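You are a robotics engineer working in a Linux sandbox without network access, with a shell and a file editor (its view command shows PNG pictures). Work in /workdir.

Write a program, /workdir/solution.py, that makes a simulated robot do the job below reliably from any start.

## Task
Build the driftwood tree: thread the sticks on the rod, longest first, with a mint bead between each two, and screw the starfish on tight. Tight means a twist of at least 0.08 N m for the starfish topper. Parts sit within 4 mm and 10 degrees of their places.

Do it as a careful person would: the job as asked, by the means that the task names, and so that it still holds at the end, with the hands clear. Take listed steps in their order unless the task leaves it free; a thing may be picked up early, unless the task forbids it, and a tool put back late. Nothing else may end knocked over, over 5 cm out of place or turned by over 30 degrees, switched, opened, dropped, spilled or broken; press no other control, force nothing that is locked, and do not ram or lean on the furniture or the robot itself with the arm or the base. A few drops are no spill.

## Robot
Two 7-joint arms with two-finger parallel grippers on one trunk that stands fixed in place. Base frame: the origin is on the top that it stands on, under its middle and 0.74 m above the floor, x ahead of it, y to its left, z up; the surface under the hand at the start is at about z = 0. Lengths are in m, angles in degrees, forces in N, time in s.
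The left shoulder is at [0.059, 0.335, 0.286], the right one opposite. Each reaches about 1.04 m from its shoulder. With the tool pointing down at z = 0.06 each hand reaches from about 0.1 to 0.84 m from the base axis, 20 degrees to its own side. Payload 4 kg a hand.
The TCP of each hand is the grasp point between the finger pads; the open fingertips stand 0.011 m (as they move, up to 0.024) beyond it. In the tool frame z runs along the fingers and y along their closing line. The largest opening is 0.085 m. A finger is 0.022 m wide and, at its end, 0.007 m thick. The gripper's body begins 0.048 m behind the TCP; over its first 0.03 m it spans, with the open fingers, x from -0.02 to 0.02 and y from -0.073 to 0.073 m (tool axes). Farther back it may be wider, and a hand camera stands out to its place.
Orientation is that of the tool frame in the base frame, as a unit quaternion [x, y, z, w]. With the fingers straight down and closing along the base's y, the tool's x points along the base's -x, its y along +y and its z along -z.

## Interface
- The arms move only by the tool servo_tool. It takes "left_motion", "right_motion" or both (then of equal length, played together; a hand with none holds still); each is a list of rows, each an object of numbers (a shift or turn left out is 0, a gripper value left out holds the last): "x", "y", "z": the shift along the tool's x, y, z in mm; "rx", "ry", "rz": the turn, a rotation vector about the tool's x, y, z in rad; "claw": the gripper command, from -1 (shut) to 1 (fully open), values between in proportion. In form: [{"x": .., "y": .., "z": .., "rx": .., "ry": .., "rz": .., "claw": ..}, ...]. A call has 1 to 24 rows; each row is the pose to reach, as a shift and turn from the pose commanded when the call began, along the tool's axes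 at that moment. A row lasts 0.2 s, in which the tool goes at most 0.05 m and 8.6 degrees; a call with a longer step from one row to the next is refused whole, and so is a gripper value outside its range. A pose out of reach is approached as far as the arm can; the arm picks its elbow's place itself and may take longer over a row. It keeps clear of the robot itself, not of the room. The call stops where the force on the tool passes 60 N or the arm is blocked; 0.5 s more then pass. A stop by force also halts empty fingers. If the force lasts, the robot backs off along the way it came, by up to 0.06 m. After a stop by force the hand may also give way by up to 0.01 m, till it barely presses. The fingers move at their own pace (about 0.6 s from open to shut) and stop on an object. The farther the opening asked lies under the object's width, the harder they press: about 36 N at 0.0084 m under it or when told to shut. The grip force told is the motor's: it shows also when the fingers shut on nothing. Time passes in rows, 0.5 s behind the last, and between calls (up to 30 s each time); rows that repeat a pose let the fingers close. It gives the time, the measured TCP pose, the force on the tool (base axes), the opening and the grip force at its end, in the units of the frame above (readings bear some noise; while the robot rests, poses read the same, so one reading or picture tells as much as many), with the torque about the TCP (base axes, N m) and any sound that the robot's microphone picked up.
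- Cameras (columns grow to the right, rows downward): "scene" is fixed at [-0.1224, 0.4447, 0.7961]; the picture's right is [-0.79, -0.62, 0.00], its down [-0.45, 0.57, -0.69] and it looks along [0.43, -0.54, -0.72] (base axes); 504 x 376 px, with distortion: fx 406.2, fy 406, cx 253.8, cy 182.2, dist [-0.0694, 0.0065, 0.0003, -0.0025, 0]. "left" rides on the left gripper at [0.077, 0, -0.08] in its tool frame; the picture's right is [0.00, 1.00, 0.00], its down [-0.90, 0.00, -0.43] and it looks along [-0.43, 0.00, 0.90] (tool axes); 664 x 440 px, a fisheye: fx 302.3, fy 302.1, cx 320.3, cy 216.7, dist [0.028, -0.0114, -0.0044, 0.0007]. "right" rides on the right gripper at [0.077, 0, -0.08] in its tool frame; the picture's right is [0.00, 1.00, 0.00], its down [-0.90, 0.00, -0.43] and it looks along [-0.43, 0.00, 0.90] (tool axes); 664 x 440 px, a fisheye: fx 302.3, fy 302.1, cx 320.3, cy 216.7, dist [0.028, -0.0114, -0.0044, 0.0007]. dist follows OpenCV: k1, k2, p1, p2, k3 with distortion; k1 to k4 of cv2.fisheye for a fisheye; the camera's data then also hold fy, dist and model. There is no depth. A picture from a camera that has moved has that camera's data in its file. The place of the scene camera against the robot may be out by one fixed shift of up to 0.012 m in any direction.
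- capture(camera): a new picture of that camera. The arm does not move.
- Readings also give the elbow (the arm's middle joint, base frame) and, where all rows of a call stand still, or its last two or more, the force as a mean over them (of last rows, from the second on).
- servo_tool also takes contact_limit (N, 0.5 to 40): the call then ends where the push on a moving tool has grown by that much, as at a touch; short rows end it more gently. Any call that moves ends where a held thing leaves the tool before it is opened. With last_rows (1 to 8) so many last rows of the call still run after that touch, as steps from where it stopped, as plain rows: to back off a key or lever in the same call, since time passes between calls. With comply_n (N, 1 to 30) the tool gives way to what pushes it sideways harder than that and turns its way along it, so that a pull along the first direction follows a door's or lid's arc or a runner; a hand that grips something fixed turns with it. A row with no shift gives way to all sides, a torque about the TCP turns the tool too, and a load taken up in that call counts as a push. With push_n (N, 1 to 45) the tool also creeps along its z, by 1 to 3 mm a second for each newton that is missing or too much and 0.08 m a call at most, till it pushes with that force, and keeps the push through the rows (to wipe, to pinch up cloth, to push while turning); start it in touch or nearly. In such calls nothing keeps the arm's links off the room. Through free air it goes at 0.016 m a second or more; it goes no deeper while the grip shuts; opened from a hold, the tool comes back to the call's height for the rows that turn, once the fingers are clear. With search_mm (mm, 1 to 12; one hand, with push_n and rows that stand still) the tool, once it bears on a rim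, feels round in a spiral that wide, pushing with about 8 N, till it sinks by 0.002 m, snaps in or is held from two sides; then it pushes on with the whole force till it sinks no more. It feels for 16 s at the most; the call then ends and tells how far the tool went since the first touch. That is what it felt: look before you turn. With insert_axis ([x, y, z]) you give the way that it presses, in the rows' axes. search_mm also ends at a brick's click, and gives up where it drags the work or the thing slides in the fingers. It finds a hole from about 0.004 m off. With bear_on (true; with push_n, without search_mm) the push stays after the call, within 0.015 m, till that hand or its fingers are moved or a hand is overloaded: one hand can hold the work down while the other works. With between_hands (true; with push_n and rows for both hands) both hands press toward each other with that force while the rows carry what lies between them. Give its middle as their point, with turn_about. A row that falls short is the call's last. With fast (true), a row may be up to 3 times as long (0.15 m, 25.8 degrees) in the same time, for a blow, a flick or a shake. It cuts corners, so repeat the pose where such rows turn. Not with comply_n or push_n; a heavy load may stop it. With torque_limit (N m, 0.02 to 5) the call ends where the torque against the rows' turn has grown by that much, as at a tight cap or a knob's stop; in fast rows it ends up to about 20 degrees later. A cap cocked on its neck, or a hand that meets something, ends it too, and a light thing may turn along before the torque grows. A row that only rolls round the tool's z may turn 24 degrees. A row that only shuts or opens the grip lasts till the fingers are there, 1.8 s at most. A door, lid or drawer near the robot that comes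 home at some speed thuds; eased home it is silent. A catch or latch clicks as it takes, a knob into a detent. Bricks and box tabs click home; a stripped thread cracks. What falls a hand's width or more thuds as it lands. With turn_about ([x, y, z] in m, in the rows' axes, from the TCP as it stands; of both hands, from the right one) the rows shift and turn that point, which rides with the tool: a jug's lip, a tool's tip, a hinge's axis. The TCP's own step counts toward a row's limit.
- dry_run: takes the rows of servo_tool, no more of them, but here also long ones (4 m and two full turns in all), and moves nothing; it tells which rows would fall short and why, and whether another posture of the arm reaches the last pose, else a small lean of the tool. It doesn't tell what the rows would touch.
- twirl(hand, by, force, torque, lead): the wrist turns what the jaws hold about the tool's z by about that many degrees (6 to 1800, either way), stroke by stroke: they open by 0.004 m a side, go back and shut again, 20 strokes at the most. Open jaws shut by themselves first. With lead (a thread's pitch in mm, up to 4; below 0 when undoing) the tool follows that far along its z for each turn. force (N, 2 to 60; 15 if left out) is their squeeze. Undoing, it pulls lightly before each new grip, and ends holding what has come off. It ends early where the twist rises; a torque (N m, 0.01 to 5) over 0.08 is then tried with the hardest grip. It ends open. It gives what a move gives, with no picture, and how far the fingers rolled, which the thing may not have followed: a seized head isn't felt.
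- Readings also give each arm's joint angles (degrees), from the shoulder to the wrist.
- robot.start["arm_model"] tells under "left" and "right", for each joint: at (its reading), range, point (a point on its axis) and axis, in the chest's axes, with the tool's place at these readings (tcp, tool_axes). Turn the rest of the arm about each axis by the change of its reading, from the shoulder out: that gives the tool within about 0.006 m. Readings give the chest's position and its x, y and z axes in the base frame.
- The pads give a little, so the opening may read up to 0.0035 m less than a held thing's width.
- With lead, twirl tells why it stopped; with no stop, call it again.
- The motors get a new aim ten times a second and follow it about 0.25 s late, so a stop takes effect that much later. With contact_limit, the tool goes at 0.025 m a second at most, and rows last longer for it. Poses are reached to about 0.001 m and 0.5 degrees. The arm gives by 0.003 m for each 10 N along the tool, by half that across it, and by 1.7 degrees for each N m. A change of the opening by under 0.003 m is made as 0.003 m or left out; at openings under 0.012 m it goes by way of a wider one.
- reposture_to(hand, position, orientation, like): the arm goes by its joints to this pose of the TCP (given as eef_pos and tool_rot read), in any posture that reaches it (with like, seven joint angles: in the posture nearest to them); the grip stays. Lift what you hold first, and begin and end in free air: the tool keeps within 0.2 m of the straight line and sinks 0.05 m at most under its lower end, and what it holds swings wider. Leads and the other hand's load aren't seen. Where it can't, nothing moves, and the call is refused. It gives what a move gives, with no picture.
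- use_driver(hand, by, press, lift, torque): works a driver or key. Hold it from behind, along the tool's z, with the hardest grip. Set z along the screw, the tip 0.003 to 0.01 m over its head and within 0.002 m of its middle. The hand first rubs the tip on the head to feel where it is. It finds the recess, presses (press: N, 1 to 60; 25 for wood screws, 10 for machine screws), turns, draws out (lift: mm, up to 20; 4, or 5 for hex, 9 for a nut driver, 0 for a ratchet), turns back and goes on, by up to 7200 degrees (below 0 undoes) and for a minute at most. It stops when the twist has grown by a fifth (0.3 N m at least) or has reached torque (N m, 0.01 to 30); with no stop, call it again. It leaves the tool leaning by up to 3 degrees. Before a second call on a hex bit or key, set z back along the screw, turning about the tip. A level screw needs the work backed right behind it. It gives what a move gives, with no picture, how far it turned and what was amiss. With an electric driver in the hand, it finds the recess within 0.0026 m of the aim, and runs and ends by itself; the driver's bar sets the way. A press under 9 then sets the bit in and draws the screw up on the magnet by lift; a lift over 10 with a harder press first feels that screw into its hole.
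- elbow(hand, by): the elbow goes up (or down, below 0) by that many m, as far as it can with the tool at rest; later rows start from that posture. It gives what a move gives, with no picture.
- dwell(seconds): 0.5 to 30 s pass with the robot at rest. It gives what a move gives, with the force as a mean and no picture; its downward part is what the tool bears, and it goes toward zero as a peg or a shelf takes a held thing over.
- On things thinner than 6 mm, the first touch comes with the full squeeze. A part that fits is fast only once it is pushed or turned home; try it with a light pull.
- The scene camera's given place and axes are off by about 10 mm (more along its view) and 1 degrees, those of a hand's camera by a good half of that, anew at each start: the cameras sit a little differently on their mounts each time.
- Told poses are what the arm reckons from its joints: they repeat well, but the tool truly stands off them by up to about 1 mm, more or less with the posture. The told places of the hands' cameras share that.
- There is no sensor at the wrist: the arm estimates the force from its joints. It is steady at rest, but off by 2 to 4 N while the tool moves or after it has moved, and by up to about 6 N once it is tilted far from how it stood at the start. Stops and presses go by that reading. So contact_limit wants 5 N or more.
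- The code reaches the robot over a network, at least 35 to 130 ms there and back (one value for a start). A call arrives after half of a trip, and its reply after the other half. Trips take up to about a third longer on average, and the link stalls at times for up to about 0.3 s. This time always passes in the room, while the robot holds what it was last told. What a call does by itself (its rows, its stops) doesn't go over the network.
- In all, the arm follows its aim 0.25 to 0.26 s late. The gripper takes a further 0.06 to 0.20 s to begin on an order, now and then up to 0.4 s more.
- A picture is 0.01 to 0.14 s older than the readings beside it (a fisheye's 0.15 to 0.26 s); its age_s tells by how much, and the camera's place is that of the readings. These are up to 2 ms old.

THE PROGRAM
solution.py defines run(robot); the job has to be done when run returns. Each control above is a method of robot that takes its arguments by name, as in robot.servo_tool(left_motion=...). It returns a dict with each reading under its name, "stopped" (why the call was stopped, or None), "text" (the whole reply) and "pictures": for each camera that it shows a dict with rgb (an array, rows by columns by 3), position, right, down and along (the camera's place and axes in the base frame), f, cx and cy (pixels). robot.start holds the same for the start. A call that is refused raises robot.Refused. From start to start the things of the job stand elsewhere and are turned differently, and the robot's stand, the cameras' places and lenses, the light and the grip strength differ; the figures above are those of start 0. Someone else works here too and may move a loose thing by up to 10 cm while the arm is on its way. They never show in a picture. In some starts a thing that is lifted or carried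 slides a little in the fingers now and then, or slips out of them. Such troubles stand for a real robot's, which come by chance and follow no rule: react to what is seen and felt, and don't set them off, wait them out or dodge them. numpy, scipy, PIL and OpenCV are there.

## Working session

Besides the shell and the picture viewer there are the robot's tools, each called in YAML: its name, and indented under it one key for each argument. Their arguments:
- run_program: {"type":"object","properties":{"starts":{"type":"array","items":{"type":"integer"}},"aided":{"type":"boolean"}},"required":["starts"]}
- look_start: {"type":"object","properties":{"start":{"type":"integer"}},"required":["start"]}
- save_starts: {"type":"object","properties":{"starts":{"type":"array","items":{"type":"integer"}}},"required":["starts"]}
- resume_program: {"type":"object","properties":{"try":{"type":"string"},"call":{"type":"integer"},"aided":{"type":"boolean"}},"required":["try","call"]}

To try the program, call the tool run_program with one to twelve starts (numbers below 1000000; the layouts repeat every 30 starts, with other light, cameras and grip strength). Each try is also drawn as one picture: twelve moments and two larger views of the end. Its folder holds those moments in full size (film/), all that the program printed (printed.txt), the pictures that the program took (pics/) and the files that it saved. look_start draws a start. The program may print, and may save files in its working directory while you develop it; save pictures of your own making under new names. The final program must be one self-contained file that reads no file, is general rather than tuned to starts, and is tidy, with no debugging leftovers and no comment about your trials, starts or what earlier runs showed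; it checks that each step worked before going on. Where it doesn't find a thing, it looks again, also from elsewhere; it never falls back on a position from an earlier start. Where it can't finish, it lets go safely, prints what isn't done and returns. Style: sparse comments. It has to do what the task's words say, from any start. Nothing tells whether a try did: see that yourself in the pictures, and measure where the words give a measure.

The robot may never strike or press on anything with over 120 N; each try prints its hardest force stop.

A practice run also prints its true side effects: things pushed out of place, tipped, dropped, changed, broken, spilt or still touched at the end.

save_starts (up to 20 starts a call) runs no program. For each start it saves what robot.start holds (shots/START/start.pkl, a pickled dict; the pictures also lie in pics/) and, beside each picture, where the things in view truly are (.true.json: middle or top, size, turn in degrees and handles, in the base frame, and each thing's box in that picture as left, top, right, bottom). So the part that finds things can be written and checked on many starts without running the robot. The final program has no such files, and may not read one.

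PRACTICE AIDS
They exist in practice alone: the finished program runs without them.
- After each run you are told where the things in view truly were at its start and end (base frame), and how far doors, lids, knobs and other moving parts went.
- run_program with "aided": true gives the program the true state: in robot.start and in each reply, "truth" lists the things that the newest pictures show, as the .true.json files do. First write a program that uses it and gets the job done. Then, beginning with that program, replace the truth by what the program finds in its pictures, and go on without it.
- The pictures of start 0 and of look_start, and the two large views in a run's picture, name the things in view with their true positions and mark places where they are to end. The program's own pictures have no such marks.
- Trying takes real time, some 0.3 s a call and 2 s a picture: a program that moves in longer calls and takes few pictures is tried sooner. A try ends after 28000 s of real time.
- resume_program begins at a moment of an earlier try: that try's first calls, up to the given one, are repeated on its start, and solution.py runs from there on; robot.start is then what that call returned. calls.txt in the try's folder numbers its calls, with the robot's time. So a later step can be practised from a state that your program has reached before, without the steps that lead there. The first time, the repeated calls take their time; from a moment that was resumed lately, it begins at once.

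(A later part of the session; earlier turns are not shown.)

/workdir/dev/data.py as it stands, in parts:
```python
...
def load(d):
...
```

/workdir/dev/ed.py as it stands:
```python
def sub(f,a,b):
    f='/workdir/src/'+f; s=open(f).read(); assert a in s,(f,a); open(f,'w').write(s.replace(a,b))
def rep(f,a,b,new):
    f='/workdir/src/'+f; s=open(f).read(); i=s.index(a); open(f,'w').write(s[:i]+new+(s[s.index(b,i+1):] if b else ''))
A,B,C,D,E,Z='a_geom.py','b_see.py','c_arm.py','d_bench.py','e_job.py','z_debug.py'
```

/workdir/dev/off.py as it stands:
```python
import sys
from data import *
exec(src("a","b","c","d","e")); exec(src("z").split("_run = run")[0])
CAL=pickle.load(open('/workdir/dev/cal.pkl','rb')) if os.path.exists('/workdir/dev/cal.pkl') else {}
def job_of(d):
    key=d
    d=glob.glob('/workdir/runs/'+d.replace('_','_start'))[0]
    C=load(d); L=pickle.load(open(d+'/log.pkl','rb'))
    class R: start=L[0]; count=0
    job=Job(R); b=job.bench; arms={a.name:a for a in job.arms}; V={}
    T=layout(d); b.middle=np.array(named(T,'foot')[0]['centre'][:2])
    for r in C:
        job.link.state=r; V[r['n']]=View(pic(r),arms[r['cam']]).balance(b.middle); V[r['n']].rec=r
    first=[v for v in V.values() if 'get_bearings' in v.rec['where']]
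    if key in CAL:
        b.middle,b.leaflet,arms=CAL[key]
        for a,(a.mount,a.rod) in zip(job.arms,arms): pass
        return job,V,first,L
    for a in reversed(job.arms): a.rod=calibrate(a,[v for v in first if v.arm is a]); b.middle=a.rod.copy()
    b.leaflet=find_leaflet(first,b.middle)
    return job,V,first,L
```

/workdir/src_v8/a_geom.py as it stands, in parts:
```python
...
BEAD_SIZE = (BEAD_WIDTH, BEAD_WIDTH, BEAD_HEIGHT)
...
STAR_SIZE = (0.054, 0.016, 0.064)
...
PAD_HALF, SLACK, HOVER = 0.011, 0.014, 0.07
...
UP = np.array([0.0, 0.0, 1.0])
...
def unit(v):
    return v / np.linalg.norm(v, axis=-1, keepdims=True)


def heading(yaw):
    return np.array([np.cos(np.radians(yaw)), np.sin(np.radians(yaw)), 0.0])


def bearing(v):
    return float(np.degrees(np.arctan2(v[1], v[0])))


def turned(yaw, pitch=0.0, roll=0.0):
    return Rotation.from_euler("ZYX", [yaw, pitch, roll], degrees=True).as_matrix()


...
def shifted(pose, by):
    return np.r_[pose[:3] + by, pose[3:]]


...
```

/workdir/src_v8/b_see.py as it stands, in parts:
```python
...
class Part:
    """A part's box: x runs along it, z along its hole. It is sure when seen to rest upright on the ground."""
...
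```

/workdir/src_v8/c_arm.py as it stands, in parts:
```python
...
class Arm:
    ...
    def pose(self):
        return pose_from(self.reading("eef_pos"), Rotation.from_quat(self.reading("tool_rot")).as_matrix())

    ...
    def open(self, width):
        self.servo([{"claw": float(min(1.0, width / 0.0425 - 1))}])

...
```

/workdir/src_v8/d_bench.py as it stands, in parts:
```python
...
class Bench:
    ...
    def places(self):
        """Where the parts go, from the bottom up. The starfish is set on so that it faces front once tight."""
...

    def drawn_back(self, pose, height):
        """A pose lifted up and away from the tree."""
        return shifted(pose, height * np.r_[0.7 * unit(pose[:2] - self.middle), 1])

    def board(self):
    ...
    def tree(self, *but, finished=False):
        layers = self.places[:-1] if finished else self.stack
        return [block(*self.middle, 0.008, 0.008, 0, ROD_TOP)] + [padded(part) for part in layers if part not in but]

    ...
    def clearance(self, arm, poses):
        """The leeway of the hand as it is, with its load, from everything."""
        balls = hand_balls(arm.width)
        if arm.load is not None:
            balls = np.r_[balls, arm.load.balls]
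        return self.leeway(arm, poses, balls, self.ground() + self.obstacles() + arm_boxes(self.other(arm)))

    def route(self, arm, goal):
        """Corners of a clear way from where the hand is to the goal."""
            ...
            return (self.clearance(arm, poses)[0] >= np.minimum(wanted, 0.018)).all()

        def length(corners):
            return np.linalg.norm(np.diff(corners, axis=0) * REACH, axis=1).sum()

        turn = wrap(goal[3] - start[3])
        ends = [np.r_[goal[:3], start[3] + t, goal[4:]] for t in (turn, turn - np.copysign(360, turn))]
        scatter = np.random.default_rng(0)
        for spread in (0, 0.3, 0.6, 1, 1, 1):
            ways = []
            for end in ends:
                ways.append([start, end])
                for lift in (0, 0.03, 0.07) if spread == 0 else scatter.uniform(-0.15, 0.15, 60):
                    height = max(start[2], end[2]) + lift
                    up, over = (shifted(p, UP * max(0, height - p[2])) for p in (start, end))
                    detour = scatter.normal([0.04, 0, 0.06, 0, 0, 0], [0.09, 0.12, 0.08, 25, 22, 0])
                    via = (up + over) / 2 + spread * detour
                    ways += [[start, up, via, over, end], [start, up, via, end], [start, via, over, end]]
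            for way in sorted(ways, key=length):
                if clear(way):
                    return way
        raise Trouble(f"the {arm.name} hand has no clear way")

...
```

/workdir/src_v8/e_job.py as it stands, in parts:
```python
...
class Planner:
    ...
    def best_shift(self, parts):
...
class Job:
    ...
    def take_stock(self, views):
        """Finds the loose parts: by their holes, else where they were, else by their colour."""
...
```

```bash
cd /workdir; cat src/b_see.py
```

```text
def meet(origin, rays, box):
    """Which of the rays meet the box."""
    centre, axes, size = box
    ends = [((centre - origin) @ axes + way * np.array(size) / 2) / (rays @ axes + 1e-12) for way in (1, -1)]
    return np.minimum(*ends).max(-1).clip(0) <= np.maximum(*ends).min(-1)


@dataclass(eq=False)
class Part:
    """A part's box: x runs along it, z along its hole. It is sure when seen to rest upright on the ground."""
    kind: str
    centre: np.ndarray
    axes: np.ndarray
    size: tuple
    sure: bool = True

    @property
    def box(self):
        return self.centre, self.axes, self.size

    @property
    def yaw(self):
        return bearing(self.axes[:, 0])

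    @property
    def upright(self):
        return abs(self.axes[2, 2]) > 0.97

    @property
    def top(self):
        return self.centre + self.axes[:, 2] * self.size[2] / 2

    @property
    def bottom(self):
        return self.centre - self.axes[:, 2] * self.size[2] / 2

    @property
    def prongs(self):
        """Boxes round what sticks out of a starfish: its tips and, when it lies, its socket."""
        if self.kind != "starfish":
            return []
        prongs = [(tip, [0.003] * 3) for tip in STAR_TIPS] + [(SOCKET_AT, (0.018, 0.014, 0.022))] * (not self.upright)
        return [(self.centre + self.axes @ place, self.axes, size) for place, size in prongs]

    @property
    def balls(self):
        radius = max(self.size[1:]) / 2
        reach = max(0.0, self.size[0] / 2 - radius)
        spots = np.linspace(-reach, reach, 1 + int(np.ceil(reach / 0.008)))
        return np.array([[*(self.centre + s * self.axes[:, 0]), radius] for s in spots])

    def in_tool(self, pose):
        axes = tool_axes(pose)
        return replace(self, centre=axes.T @ (self.centre - pose[:3]), axes=axes.T @ self.axes)

    def in_room(self, pose):
        axes = tool_axes(pose)
        return replace(self, centre=pose[:3] + axes @ self.centre, axes=axes @ self.axes)

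    def carrier(self, centre, axes):
        """For a part in the tool frame, the hand's pose that gives it this centre and these axes."""
        tool = axes @ self.axes.T
        return pose_from(centre - tool @ self.centre, tool)


class View:
    """A hand camera's picture. The arm's measured mount corrects the camera's told place."""

    def __init__(self, picture, arm):
        self.picture, self.arm = picture, arm
        self.width = arm.width
        self.told = np.array([picture["right"], picture["down"], picture["along"]], float).T
        tool = self.told @ CAMERA_AXES.T
        self.pose = pose_from(np.array(picture["position"]) - tool @ CAMERA_AT, tool)
        rgb = np.array(picture["rgb"], np.float32)
        rgb[..., 0] += 4 * np.clip(rgb[..., 0] - 247, 0, None)  # clipped red was brighter still
        smooth = np.log(cv2.GaussianBlur(rgb, (0, 0), 0.8) + 4)
        # Brightness, redness and blueness, all as logarithms.
        self.tones = np.dstack([np.log(rgb.mean(2) + 12), smooth[..., [0, 2]] - smooth[..., [1]]])

    @property
    def origin(self):
        return np.array(self.picture["position"]) + self.told @ self.arm.mount[:3]

    @property
    def axes(self):
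        return self.told @ Rotation.from_rotvec(self.arm.mount[3:]).as_matrix()

    def stretch(self, angle):
        return 1 + sum(k * angle ** (2 * i + 2) for i, k in enumerate(self.picture["dist"]))

    def pixels(self, points):
        p = self.picture
        c = (points - self.origin) @ self.axes
        radius = np.hypot(c[..., :1], c[..., 1:2]) + 1e-12
        angle = np.minimum(np.arctan2(radius, c[..., 2:]), 1.4)
        return [p["cx"], p["cy"]] + c[..., :2] / radius * angle * self.stretch(angle) * [p["f"], p["fy"]]

    def rays(self, pixels):
        p = self.picture
        flat = (pixels - np.array([p["cx"], p["cy"]])) / [p["f"], p["fy"]]
        angle = radius = np.linalg.norm(flat, axis=-1, keepdims=True) + 1e-12
        for _ in range(6):
            angle = radius / self.stretch(angle)
        return np.concatenate([np.sin(angle) * flat / radius, np.cos(angle)], -1) @ self.axes.T

    def on_level(self, point, z):
        """Where the line of sight through a point meets a height."""
        ray = point - self.origin
        return self.origin + ray * (z - self.origin[2]) / ray[2]

    def sample(self, image, points, outside=0.0):
        uv = self.pixels(points).astype(np.float32)
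        return cv2.remap(image, uv[..., 0], uv[..., 1], cv2.INTER_LINEAR, borderValue=outside)

    def unhidden(self):
        """1 where the picture shows the room, 0 on the fingers and outside the lens."""
        p = self.picture
        mask = np.zeros(self.tones.shape[:2], np.float32)
        cv2.circle(mask, (int(p["cx"]), int(p["cy"])), int(1.08 * p["f"]), 1, -1)
        balls = hand_balls(self.width)
        balls = balls[balls[:, 2] > -0.075]
        centres = self.pose[:3] + balls[:, :3] @ tool_axes(self.pose).T
        radii = p["f"] * (balls[:, 3] + 0.003) / np.linalg.norm(centres - self.origin, axis=1)
        for (u, v), radius in zip(self.pixels(centres), radii):
            cv2.circle(mask, (int(u), int(v)), int(radius), 0, -1)
        return mask

    def clear_of(self, boxes):
        """Like unhidden, but also 0 where the picture shows one of the boxes."""
        rows, cols = self.unhidden.shape
        rays = self.rays(np.dstack(np.meshgrid(np.arange(0.5, cols, 2), np.arange(0.5, rows, 2))))
        clear = np.ones(rays.shape[:2], np.float32)
        for box in boxes:
            clear[meet(self.origin, rays, box)] = 0
        return self.unhidden * cv2.resize(clear, (cols, rows))

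    def balance(self, middle):
        """Makes the tones relative to the board's, as last seen where little of it shows."""
        points = grid([*middle, BOARD_TOP], BOARD_SIZE[0] / 2 - 0.015, BOARD_SIZE[1] / 2 - 0.015, 0.004)
        shown = self.sample(self.unhidden, points) > 0.99
        shown &= abs(points[..., :2] - middle).max(-1) > FOOT_SIZE / 2 + 0.015
        shown &= unit(self.origin - points)[..., 2] > 0.35
        tones = self.sample(self.tones, points)[shown]
        if len(tones) > 1200:
            yellow = tones[:, 1] + tones[:, 2]
            self.arm.board_tone = np.median(tones[abs(yellow - np.percentile(yellow, 30)) < 0.05], 0)
        self.tones = self.tones - self.arm.board_tone.astype(np.float32)
        return self


def grid(centre, half_x, half_y, step, axes=np.eye(3)):
    """Points of a plane; x runs along the columns."""
    x, y = (np.arange(-round(half / step), round(half / step) + 1) * step for half in (half_x, half_y))
    return np.asarray(centre) + x[None, :, None] * axes[:, 0] + y[:, None, None] * axes[:, 1]


def summit(score, points, at=None):
    """The point of a grid where a score peaks, between the cells."""
    row, col = at or np.array(np.unravel_index(score[1:-1, 1:-1].argmax(), score[1:-1, 1:-1].shape)) + 1
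    point = points[row, col].copy()
    for r, c in ((1, 0), (0, 1)):
        before, peak, after = score[row - r, col - c], score[row, col], score[row + r, col + c]
        offset = (after - before) / (2 * max(2 * peak - before - after, 1e-9))
        point += np.clip(offset, -1, 1) * (points[row + r, col + c] - points[row, col])
    return point, float(score[row, col])


def disc_contrast(image, radius):
    """How much darker than its rim a disc (radius in cells) is, everywhere."""
    reach = int(1.5 * radius) + 1
    far = np.hypot(*np.mgrid[-reach:reach + 1, -reach:reach + 1]) / radius
    used = (far > 0.4) & (far < 1.5)
    kernel = np.clip((far - 1) / 0.15, -1, 1)
    kernel = (kernel - kernel[used].mean()) * used
    return cv2.filter2D(image, -1, 2 * kernel / abs(kernel).sum())


def find_foot(view):
    """The middle of the slate's top: a square, darker and bluer than what lies on its four sides."""
    step = 0.002
    points = grid([0.35, 0, FOOT_TOP], 0.28, 0.4, step)
    tones = view.sample(view.tones, points)
    shown = view.sample(view.unhidden, points)
    side = round(FOOT_SIZE / step)

    def contrast(image):
        sides = [np.roll(cv2.blur(image, size), way * (side // 2 + 10), axis)
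                 for axis, size in enumerate(((side, 19), (19, side))) for way in (1, -1)]
        return np.clip(cv2.blur(image, (side, side)) - np.max(sides, 0), 0, None)

    score = np.sqrt(contrast(tones[..., 2]) * contrast(-tones[..., 0])) * (cv2.blur(shown, (side + 10,) * 2) > 0.99)
    centre, sureness = summit(score, points)
    if sureness < 0.2:
        return None
    for yaw in (0, 90):
        edges = []
        for way in (turned(yaw), turned(yaw + 180)):
            strip = grid(centre + way[:, 0] * FOOT_SIZE / 2, 0.014, 0.03, 0.00025, way)
            profile = view.sample(view.tones, strip).mean(0) @ [1, 0, -1]
            rise = np.convolve(np.gradient(profile), np.hanning(9), "same")
            weight = np.clip(rise - rise.max() / 2, 0, None)
            # Where the camera sees a side wall, that edge is not the top's.
            if (view.origin - centre) @ way[:, 0] < FOOT_SIZE / 2:
                edges.append(weight @ strip.mean(0) / weight.sum() - way[:, 0] * FOOT_SIZE / 2)
        centre = np.mean(edges, 0)
    return centre


def find_rod_tip(view, near):
    step = 0.0002
    points = grid([*near, ROD_TOP], 0.008, 0.008, step)
    score = -disc_contrast(view.sample(view.tones, points)[..., 0], 0.0028 / step)
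    return summit(score[25:-25, 25:-25], points[25:-25, 25:-25])


def ramp(value, low, high):
    return np.clip((value - low) / (high - low), 0, 1)


def likeness(kind, tones):
    """How much tones look like a kind of part, or like the starfish's brass socket."""
    light, red, blue = np.moveaxis(tones, -1, 0)
    if kind == "stick":
        colour = ramp(blue, 0.02, 0.08) * ramp(blue, 0.26, 0.2) * ramp(red, -0.17, -0.11) * ramp(red, 0.08, 0.04)
    elif kind == "bead":
        colour = ramp(1.5 * red + blue, -0.08, -0.22) * ramp(blue, 0, 0.06)
    elif kind == "starfish":
        colour = ramp(red + 0.2 * np.clip(light, -0.3, 0), 0.08, 0.22)
    else:
        colour = ramp(red + blue, -0.08, -0.3) * ramp(blue, -0.1, -0.25)
    return colour * ramp(light, -1.6, -1.3)


def find_holes(view, centre, half_x, half_y, z=BOARD_TOP + STICK_HEIGHT):
    """Dark round spots on a level, each with whether mint lies round it."""
    step = 0.0005
    points = grid([*centre, z], half_x + 0.01, half_y + 0.01, step)
    tones = view.sample(view.tones, points)
    shown = view.sample(view.unhidden, points) > 0.99
    score = disc_contrast(tones[..., 0], HOLE / 2 / step)
    peaks = (score == cv2.dilate(score, np.ones((21, 21)))) & (score > 0.15)
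    turns = np.linspace(0, 2 * np.pi, 16, endpoint=False)
    ring = np.round(0.0065 / step * np.array([np.sin(turns), np.cos(turns)])).astype(int)
    holes = []
    for row, col in np.argwhere(peaks[20:-20, 20:-20]) + 20:
        rim = tones[row + ring[0], col + ring[1]]
        dark = tones[row - 3:row + 4, col - 3:col + 4, 0].mean()
        light = np.median(rim[:, 0])
        if shown[row + ring[0], col + ring[1]].all() and rim[:, 0].min() - dark > max(0.3, 0.6 * (light - dark)):
            holes.append((summit(score, points, (row, col))[0], bool(np.median(rim[:, 1]) < -0.12)))
    return holes


def hole_near(view, part, reach):
    """A point on the line of sight to a part's hole, even from low down, or None."""
    step = 0.0004
    sight = unit(view.origin - part.top)
    across = unit(np.cross(part.axes[:, 2], sight))
    squash = max(sight @ part.axes[:, 2], 0.3)
    points = grid(part.top, 0.014, reach / squash + 0.008, step, np.c_[across, np.cross(sight, across) * squash])
    light = view.sample(view.tones, points)[..., 0]
    soft = cv2.blur(light, (5, 5))
    rim = np.min([np.roll(soft, np.round(16 * heading(a)[:2]).astype(int), (0, 1)) for a in range(0, 360, 45)], 0)
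    score = disc_contrast(light, HOLE / 2 / step) * (cv2.dilate(rim - soft, np.ones((7, 7))) > 0.15)
    point, contrast = summit(score[18:-18, 18:-18], points[18:-18, 18:-18])
    return point if contrast > 0.15 else None


def still_there(view, part, boxes):
    """False only where the view shows the part's place, unhidden by the boxes, without it."""
    sight = np.linspace(np.r_[view.origin, 0], np.r_[part.top, 0.005], 30)
    if box_gaps(sight[None], boxes)[0] < 0 or view.sample(view.unhidden, part.top[None, None]) < 1:
        return True
    if part.kind == "stick":
        hole = hole_near(view, part, 0.004)
        return hole is not None and abs(hole - part.top)[2] < 0.002
    tones = view.sample(view.tones, grid(part.centre + 0.003 * part.axes[:, 2], 0.005, 0.005, 0.001))
    return likeness(part.kind, tones).mean() > 0.4


def adjust(arm, sightings, heights):
    """Fits the camera's mount and some points of known height to sightings (view, point's index, pixel)."""
    def misses(x):
        arm.mount = x[:6] / 1000
        points = x[6:].reshape(-1, 3) / 1000
        seen = [view.pixels(points[[k for v, k, _ in sightings if v is view]]) for view in views]
        return np.r_[(np.concatenate(seen) - wanted).ravel(), x[:6] / 25, (points[:, 2] - heights) * 500]

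    views = list(dict.fromkeys(view for view, _, _ in sightings))
    wanted = np.array([v.pixels(point) for view in views for v, _, point in sightings if v is view])
    guess = [np.mean([point for _, i, point in sightings if i == k], 0) for k in range(len(heights))]
    fit = least_squares(misses, 1000 * np.r_[arm.mount, np.ravel(guess)], loss="soft_l1", f_scale=0.4)
    error = float(np.median(abs(misses(fit.x)[:wanted.size])))
    return fit.x[6:].reshape(-1, 3) / 1000, error


def calibrate(arm, views):
    """Measures the camera's mount. Returns the rod's place, or None if the views don't agree on it."""
    def feet():
        found = [(view, 0, find_foot(view)) for view in views]
        return [s for s in found if s[2] is not None and abs(s[2] - s[0].origin)[:2].max() < FOOT_SIZE / 2]

    arm.mount = np.zeros(6)
    if len(feet()) < 3:
        return None
    points, error = adjust(arm, feet(), [FOOT_TOP])
    for reach in (0.018, 0.006):
        sightings, points = feet(), [np.r_[points[0, :2], FOOT_TOP]]
        for view in views:
            for hole, mint in find_holes(view, points[0][:2], BOARD_SIZE[0] / 2 - 0.01, BOARD_SIZE[1] / 2):
                hole = view.on_level(hole, BOARD_TOP + (BEAD_HEIGHT if mint else STICK_HEIGHT))
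                if unit(view.origin - hole)[2] < 0.74:
                    continue
                apart = np.linalg.norm(np.array(points) - hole, axis=1)
                if apart.min() > reach:
                    points.append(hole)
                sightings.append((view, int(apart.argmin()) if apart.min() <= reach else len(apart), hole))
        points, error = adjust(arm, sightings, np.array(points)[:, 2])
    tips = [find_rod_tip(view, points[0, :2]) for view, index, _ in sightings if index == 0]
    tips = [tip[:2] for tip, sureness in tips if sureness > 0.05]
    return np.mean(tips + [points[0, :2]], 0) if tips and error < 1 else None


def fit_stick(view, centre, length=None):
    """The stick that lies round a hole, or None."""
    step = 0.002
    wood = np.where(view.unhidden > 0, likeness("stick", view.tones), np.float32("nan"))

    def strip_at(yaw, half):
        return view.sample(wood, grid(centre, half, 0.024, step, turned(yaw)), np.nan)

    def alone(strip):
        """Leaves out the neighbours: they have no twin across the hole."""
        return np.fmin(strip, strip[::-1, ::-1])

    def ridge(strip, choose):
        return choose(*(strip[9:16].mean(0) - side.mean(0) for side in (strip[:3], strip[-3:])))

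    def strength(yaw, half):
        rise = ridge(alone(strip_at(yaw, half)), np.fmin)
        return np.nansum(rise) / len(rise)

    yaw = max(range(0, 180, 4), key=lambda a: strength(a, 0.05))
    height = strength(yaw, 0.026)
    if height < 0.3:
        return None
    along, across = np.arange(-55, 56) * step, np.arange(-10, 11) * step
    for _ in range(3):
        strip = strip_at(yaw, along[-1])
        rise = ridge(strip, np.fmax) - height / 2
        ends = []
        for run in (rise[55:], rise[55::-1]):
            end = np.nancumsum(run).argmax()
            if end < 52 and np.isfinite(run[end:end + 3]).all():
                ends.append((end + 0.5) * step)
        whole = len(ends) == 2 and np.ptp(ends) < 0.014
        measured = length or (sum(ends) if whole else 2 * min(ends, default=0.06))
        strip = alone(strip)
        weight = np.clip((strip[2:-2] - strip[9:16].mean(0)) / height + 0.75, 0, 0.5)
        used = (abs(along) < measured / 2 - 0.005) & (abs(along) > 0.008) & (weight.sum(0) > 1)
        if used.sum() > 8:
            line = np.polyfit(along[used], across @ weight[:, used] / weight[:, used].sum(0), 1)
            yaw += np.degrees(np.arctan(line[0]))
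    size = min(STICK_LENGTHS, key=lambda size: abs(size - measured))
    return Part("stick", centre, turned(yaw), (size, STICK_WIDTH, STICK_HEIGHT), sure=whole)


def flat_parts(view, middle, centre, half_x, half_y, length=None):
    """The sticks and beads in an area that lie with their holes up."""
    parts = []
    for hole, mint in find_holes(view, centre, half_x, half_y):
        ground = ground_under(hole, middle)
        if mint:
            centre = view.on_level(hole, ground + BEAD_HEIGHT) - UP * BEAD_HEIGHT / 2
            parts.append(Part("bead", centre, np.eye(3), BEAD_SIZE))
        else:
            parts.append(fit_stick(view, view.on_level(hole, ground + STICK_HEIGHT) - UP * STICK_HEIGHT / 2, length))
    return [part for part in parts if part]


def parts_with_holes(views, middle):
    """Every whole sighting of a flat part; first those that the most and the steepest views agree on."""
    sightings = [(unit(view.origin - part.centre)[2] ** 6, part) for view in views
                 for part in flat_parts(view, middle, middle - [0.02, 0], 0.19, 0.44) if part.sure]

    def support(weight, part):
        return weight + sum(more for more, other in sightings
                            if other.size == part.size and np.linalg.norm(other.centre - part.centre) < 0.008)

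    return [part for _, part in sorted(sightings, key=lambda sighting: -support(*sighting))]


def shows(view, part):
    points = grid(part.top, part.size[0] / 2 - 0.008, part.size[1] / 2 - 0.005, 0.002, part.axes)
    return likeness(part.kind, view.sample(view.tones, points)).mean() > 0.75


def ground_under(point, middle):
    off = abs(point[:2] - middle)
    if off.max() < FOOT_SIZE / 2:
        return FOOT_TOP
    return BOARD_TOP if (off < np.array(BOARD_SIZE) / 2).all() else 0.0


def find_leaflet(views, middle):
    """The box of the leaflet, from its white lower edge on the table behind the board, or None."""
    points = grid([middle[0] + 0.175, middle[1], 0], 0.04, 0.36, 0.001)[::5]
    edge = []
    for view in views:
        white = view.sample(view.tones, points)[..., 2] > 0.1
        shown = view.sample(view.unhidden, points).min(1) > 0.99
        first = np.cumsum(0.5 - white, axis=1).argmax(1)
        edge += [points[row, first[row]] for row in np.flatnonzero(shown & (first < white.shape[1] - 10))]
    if len(edge) < 40:
        return None
    x, y = np.array(edge)[:, :2].T
    lines = itertools.product(np.arange(-0.1, 0.1, 0.004), np.arange(x.min(), x.max(), 0.001))
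    on = max((abs(x - x0 - slope * (y - middle[1])) < 0.002 for slope, x0 in lines), key=np.sum)
    line = np.polyfit(y[on], x[on], 1)
    low, high = np.percentile(y[on], (0.5, 99.5))
    axes = turned(-np.degrees(np.arctan(line[0])), LEAFLET_LEAN)
    foot = np.array([np.polyval(line, (low + high) / 2), (low + high) / 2, 0])
    return foot + axes @ [0.02, 0, 0.15], axes, (0.04, high - low + 0.03, 0.3)


def filling(part):
    """Balls that fill a part round its middle, and which of them are brass."""
    if part.kind == "stick":
        end = 500 * part.size[0] - 6
        balls = [(x, y, 0, 6.5) for x in np.linspace(-end, end, int(end / 3)) for y in (-5, 5)]
    elif part.kind == "bead":
        balls = [(*(out * heading(a)[:2]), z, radius) for a in range(0, 360, 30)
                 for out, z, radius in ((3, 0, 8), (6.2, 4.5, 3.5), (6.2, -4.5, 3.5))]
    else:
        balls = [(*(1000 * STAR_HUB + s * arm), min(7.0, 1.5 + 0.26 * (27 - s)))
                 for arm in STAR_ARMS for s in (3, 7, 11, 14, 17, 19.5, 22, 24, 25.5, 27)]
    socket = [(*(4.3 * heading(a)[:2]), z, 3) for a in range(0, 360, 45) for z in (-29, -25.5, -22, -18.5, -15)]
    filled = np.array(balls + socket * (part.kind == "starfish")) / 1000
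    return filled, np.arange(len(filled)) >= len(balls)


def sight_of(part, view, clear):
    """Rays round a part; for each, whether it is clear, and how much the picture is like the part and like brass."""
    half = max(part.size) / 2 + 0.014
    points = grid(part.centre, half, half, half / 46, np.linalg.svd([part.centre - view.origin])[2][::-1].T)
    tones = view.sample(view.tones, points)
    shown = view.sample(clear, points) > 0.99
    brass = likeness("socket", tones) * shown * (part.kind == "starfish")
    return view.origin, unit(points - view.origin), shown, np.maximum(likeness(part.kind, tones) * shown, brass), brass


def fit_outline(part, sights, placing, guesses):
    """The part placed so that its outline fits the sights best, and the share of it that doesn't fit.

    placing maps a list of numbers to a centre and axes.
    """
    balls, socket = filling(part)

    def gaps(x, origin, rays):
        centre, axes = placing(x)
        to = centre + balls[:, :3] @ axes.T - origin
        return np.sqrt(abs((to ** 2).sum(1) - (rays @ to.T) ** 2)) - balls[:, 3]

    def misses(x, samples, soft):
        out = []
        for origin, rays, alike, brass in samples:
            gap = gaps(x, origin, rays)
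            out += [0.5 - 0.5 * np.tanh(gap.min(1) / soft) - alike,
                    brass * (0.5 + 0.5 * np.tanh(gap[:, socket].min(1, initial=1) / soft))]
        return np.concatenate(out)

    rough = [(origin, rays[::3, ::3][shown[::3, ::3]], *(cv2.blur(m, (5, 5))[::3, ::3][shown[::3, ::3]] for m in masks))
             for origin, rays, shown, *masks in sights]
    soft = 0.001 + max(part.size) / 40
    fits = [least_squares(misses, guess, args=(rough, soft), method="lm", ftol=1e-3) for guess in guesses]
    x = min(fits, key=lambda fit: fit.cost).x
    fine = []
    for origin, rays, shown, alike, brass in sights:
        used = shown & (gaps(x, origin, rays).min(-1) < np.where(alike > 0.5, 0.012, 0.004))
        fine.append((origin, rays[used], alike[used], brass[used]))
    area = sum(alike.sum() for _, _, alike, _ in fine)
    if area < 20:
        return part, np.inf
    best = least_squares(misses, x, args=(fine, soft / 3), method="lm", ftol=1e-4)
    centre, axes = placing(best.x)
    return replace(part, centre=centre, axes=axes), 2 * best.cost / area


def spot(part, looks, middle, leaflet):
    """Roughly where the looks (view, mask) agree on a part's colour and size, or None."""
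    step = 0.004
    images = [np.dstack([likeness(part.kind, view.tones) * clear, clear]) for view, clear in looks]
    cells = grid([0, 0, 0], part.size[0] / 2 + 0.024, part.size[0] / 2 + 0.024, step)
    kernels = {}
    for yaw in range(0, 180, 10):
        over = (abs(cells @ turned(yaw)) - np.array(part.size) / 2)[..., :2].max(-1)
        inside, rim = over < 0, (over > 0.006) & (over < 0.02)
        kernels[yaw] = inside / inside.sum() - rim / rim.sum()
    options = []
    for z in np.arange(0.008, 0.12 if part.kind == "stick" else 0.08, 0.008):
        points = grid([*middle, z], 0.3, 0.6, step)
        alike, shown = np.moveaxis(sum(view.sample(image, points) for (view, _), image in zip(looks, images)), -1, 0)
        depth, aside, _ = np.moveaxis((points - leaflet[0]) @ leaflet[1], -1, 0)
        free = (depth < -leaflet[2][0] / 2 - 0.004) | (abs(aside) > leaflet[2][1] / 2)
        solid = ramp(alike / np.maximum(shown, 2), 0.5, 0.85) * free
        options += [(*summit(cv2.filter2D(solid, -1, kernel), points), yaw) for yaw, kernel in kernels.items()]
    centre, score, yaw = max(options, key=lambda option: option[1])
    return replace(part, centre=centre, axes=turned(yaw), sure=False) if score > 0.12 else None


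def outline(part, looks, middle):
    """A roughly known part as it stands or lies, and the share of it that doesn't fit."""
    sights = [sight for sight in (sight_of(part, *look) for look in looks) if sight[3].sum() > 100]
    if len(sights) < 2:
        return part, np.inf
    near = 1000 * part.centre
    turns = {"stick": [(part.yaw, pitch, 0) for pitch in (-20, 0, 20)],
             "bead": [(yaw, 0, 80) for yaw in range(0, 180, 45)],
             "starfish": [(yaw, 0, 70) for yaw in range(0, 360, 45)]}[part.kind]
    found, misfit = fit_outline(replace(part, sure=False), sights, lambda x: (x[:3] / 1000, turned(*x[3:])),
                                [[*near, *turn] for turn in turns])
    if part.kind == "stick":
        found.axes = turned(found.yaw, -np.degrees(np.arcsin(found.axes[2, 0])))
    if part.kind == "bead":
        across = unit(np.cross(found.axes[:, 2], UP))
        found.axes = np.c_[across, np.cross(found.axes[:, 2], across), found.axes[:, 2]]
    if part.kind == "starfish":
        grounds = {ground_under(part.centre + 0.017 * heading(a), middle) for a in range(45, 360, 90)}
        standing, miss = min((fit_outline(replace(part, sure=True), sights,
                                          lambda x, z=ground + part.size[2] / 2: (np.r_[x[:2] / 1000, z], turned(x[2])),
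                                          [[*near[:2], yaw] for yaw in range(0, 180, 45)]) for ground in grounds),
                             key=lambda fit: fit[1])
        if miss < 1.3 * misfit or found.axes[2, 2] > 0.97:
            found, misfit = standing, miss
    TRACE("fit", None, found, misfit)
    return found, misfit


def fan_seen(sticks, looks):
    """The yaws of the sticks on the rod, from the outline of them all; in doubt, those that they are given with."""
    def cover(stick, turn):
        box = stick.centre, turned(stick.yaw + turn), np.subtract(stick.size, 0.003)
        return np.concatenate([meet(origin, rays[shown], box) for origin, rays, shown, _, _ in sights])

    tree = replace(sticks[0], centre=np.mean([stick.centre for stick in sticks], 0))
    sights = [sight_of(tree, *look) for look in looks]
    wood = np.concatenate([alike[shown] for _, _, shown, alike, _ in sights]) - 0.5
    turns = np.array(sorted(range(-90, 90, 2), key=abs))
    covers = np.array([[cover(stick, turn) for turn in turns] for stick in sticks])
    best = np.zeros(len(sticks), int)
    for i in [*range(len(sticks))] * 3:
        others = np.delete(covers[range(len(sticks)), best], i, 0).any(0)
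        best[i] = (covers[i] @ (wood * ~others) - np.minimum(abs(turns), 20)).argmax()
    return [stick.yaw + turn for stick, turn in zip(sticks, turns[best])]
```

```bash
cd /workdir/dev; cat > /tmp/e.py <<'E'
from ed import *
sub(D,'''    def drawn_back(self, pose, height):
        """A pose lifted up and away from the tree."""
        return shifted(pose, height * np.r_[0.7 * unit(pose[:2] - self.middle), 1])
''','''    def drawn_back(self, pose, height, slant=0.7):
        """A pose lifted up and away from the tree."""
        return shifted(pose, height * (UP + slant * heading(bearing(pose[:2] - self.middle))))
''')
sub(D,'''        for spread in (0, 0.3, 0.6, 1, 1, 1):
''','''        for slant, spread in itertools.product((0, 0.7), (0, 0.3, 0.6, 1, 1)):
''')
sub(D,'''(shifted(p, UP * max(0, height - p[2])) for p in (start, end))''','''(self.drawn_back(p, max(0, height - p[2]), slant) for p in (start, end))''')
E
cat > t28.py <<'E'
from off import *
import io,contextlib
with contextlib.redirect_stdout(io.StringIO()):
    job,V,first,L=job_of('041_152'); b=job.bench; P=job.planner; job.take_stock(first)
L=pickle.load(open('/workdir/runs/042_start152/log.pkl','rb'))
b.stack=b.places[:9]
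for q in b.stack: q.axes=turned(q.yaw-66)
m=b.middle
bead=Part('bead',np.r_[m+[0.031,-0.073],0.02],np.eye(3),BEAD_SIZE)
star=Part('starfish',np.r_[m+[0.079,-0.219],0.044],turned(22),STAR_SIZE)
st=[p for p in b.loose if p.size[0]==0.065][0]
b.loose=[bead,star,st]
g,tilt=P.best_shift([bead]); print(g.arm.name,g.pose)
for n in (224,331,439,539):
    job.link.state=L[n]; t0=time.time()
    hover=shifted(g.pose,UP*HOVER)
    print(n,np.round(g.arm.pose,3),b.clearance(g.arm,np.array([g.arm.pose,hover,shifted(hover,UP*.03),shifted(hover,UP*.06)])))
    try: print(np.round(b.route(g.arm,hover),3))
    except Trouble as t: print(t)
    print(round(time.time()-t0,1),'s',flush=True)
E
timeout 250 python3 t28.py; PYTHONPATH=. python3 /tmp/e.py; echo AFTER; timeout 250 python3 t28.py
```

```text
left [ 0.3  -0.    0.04 90.    5.    0.  ]
224 [ 0.38  0.53  0.26 90.08 -0.08  0.24] (array([0.18, 0.02, 0.02, 0.02]), array([13.21, 31.62, 31.62, 31.62]))
the left hand has no clear way
9.3 s
331 [ 0.38  0.53  0.26 90.16  0.08 -0.08] (array([0.18, 0.02, 0.02, 0.02]), array([13.24, 31.62, 31.62, 31.62]))
the left hand has no clear way
9.4 s
439 [ 0.38  0.53  0.26 89.84 -0.    0.16] (array([0.18, 0.02, 0.02, 0.02]), array([13.  , 31.62, 31.62, 31.62]))
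the left hand has no clear way
9.2 s
539 [ 0.38  0.53  0.26 90.   -0.    0.16] (array([0.18, 0.02, 0.02, 0.02]), array([13.06, 31.62, 31.62, 31.62]))
the left hand has no clear way
9.4 s
AFTER
left [ 0.3  -0.    0.04 90.    5.    0.  ]
224 [ 0.38  0.53  0.26 90.08 -0.08  0.24] (array([0.18, 0.02, 0.02, 0.02]), array([13.21, 31.62, 31.62, 31.62]))
[[ 0.38  0.53  0.26 90.08 -0.08  0.24]
 [ 0.38  0.53  0.26 90.08 -0.08  0.24]
 [ 0.36  0.21  0.26 90.04  2.46  0.12]
 [ 0.34 -0.1   0.26 90.    5.    0.  ]
 [ 0.3  -0.    0.11 90.    5.    0.  ]]
7.2 s
331 [ 0.38  0.53  0.26 90.16  0.08 -0.08] (array([0.18, 0.02, 0.02, 0.02]), array([13.24, 31.62, 31.62, 31.62]))
[[ 0.38  0.53  0.26 90.16  0.08 -0.08]
 [ 0.38  0.53  0.26 90.16  0.08 -0.08]
 [ 0.36  0.21  0.26 90.08  2.54 -0.04]
 [ 0.34 -0.1   0.26 90.    5.    0.  ]
 [ 0.3  -0.    0.11 90.    5.    0.  ]]
7.3 s
439 [ 0.38  0.53  0.26 89.84 -0.    0.16] (array([0.18, 0.02, 0.02, 0.02]), array([13.  , 31.62, 31.62, 31.62]))
[[ 0.38  0.53  0.26 89.84 -0.    0.16]
 [ 0.38  0.53  0.26 89.84 -0.    0.16]
 [ 0.36  0.21  0.26 89.92  2.5   0.08]
 [ 0.34 -0.1   0.26 90.    5.    0.  ]
 [ 0.3  -0.    0.11 90.    5.    0.  ]]
7.2 s
539 [ 0.38  0.53  0.26 90.   -0.    0.16] (array([0.18, 0.02, 0.02, 0.02]), array([13.06, 31.62, 31.62, 31.62]))
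[[ 0.38  0.53  0.26 90.   -0.    0.16]
 [ 0.38  0.53  0.26 90.   -0.    0.16]
 [ 0.36  0.21  0.26 90.    2.5   0.08]
 [ 0.34 -0.1   0.26 90.    5.    0.  ]
 [ 0.3  -0.    0.11 90.    5.    0.  ]]
7.2 s
```

```bash
cd /workdir; sed -i 's/itertools.product((0, 0.7), (0, 0.3, 0.6, 1, 1))/itertools.product((0, 0.7), (0, 0.3, 0.6, 1, 1, 1))/' src/d_bench.py; ./mk.sh final; cp solution.py final_v4.py; rm -rf src_v8; cp -r src src_v8; awk 'length>120' solution.py; grep -n -E "TRACE|truth|pickle|RESUME|FAKE" solution.py; diff final_v3.py solution.py | grep -c '^[<>]'; ls runs | sed 's/.*start//' | sort -nu | tr '\n' ' '
```

```text
1661 solution.py
125
0 5 18 20 32 39 41 42 44 48 49 53 57 59 61 62 63 64 65 66 69 73 75 78 80 82 87 88 90 91 93 94 96 97 98 100 101 102 103 104 105 106 107 108 109 110 111 112 113 114 115 116 117 118 119 120 121 122 123 124 125 126 127 128 129 130 131 132 133 134 135 136 137 138 139 140 141 142 143 144 145 146 147 148 149 151 152 153 156 161 164 168 170 198 200 228 230 
```

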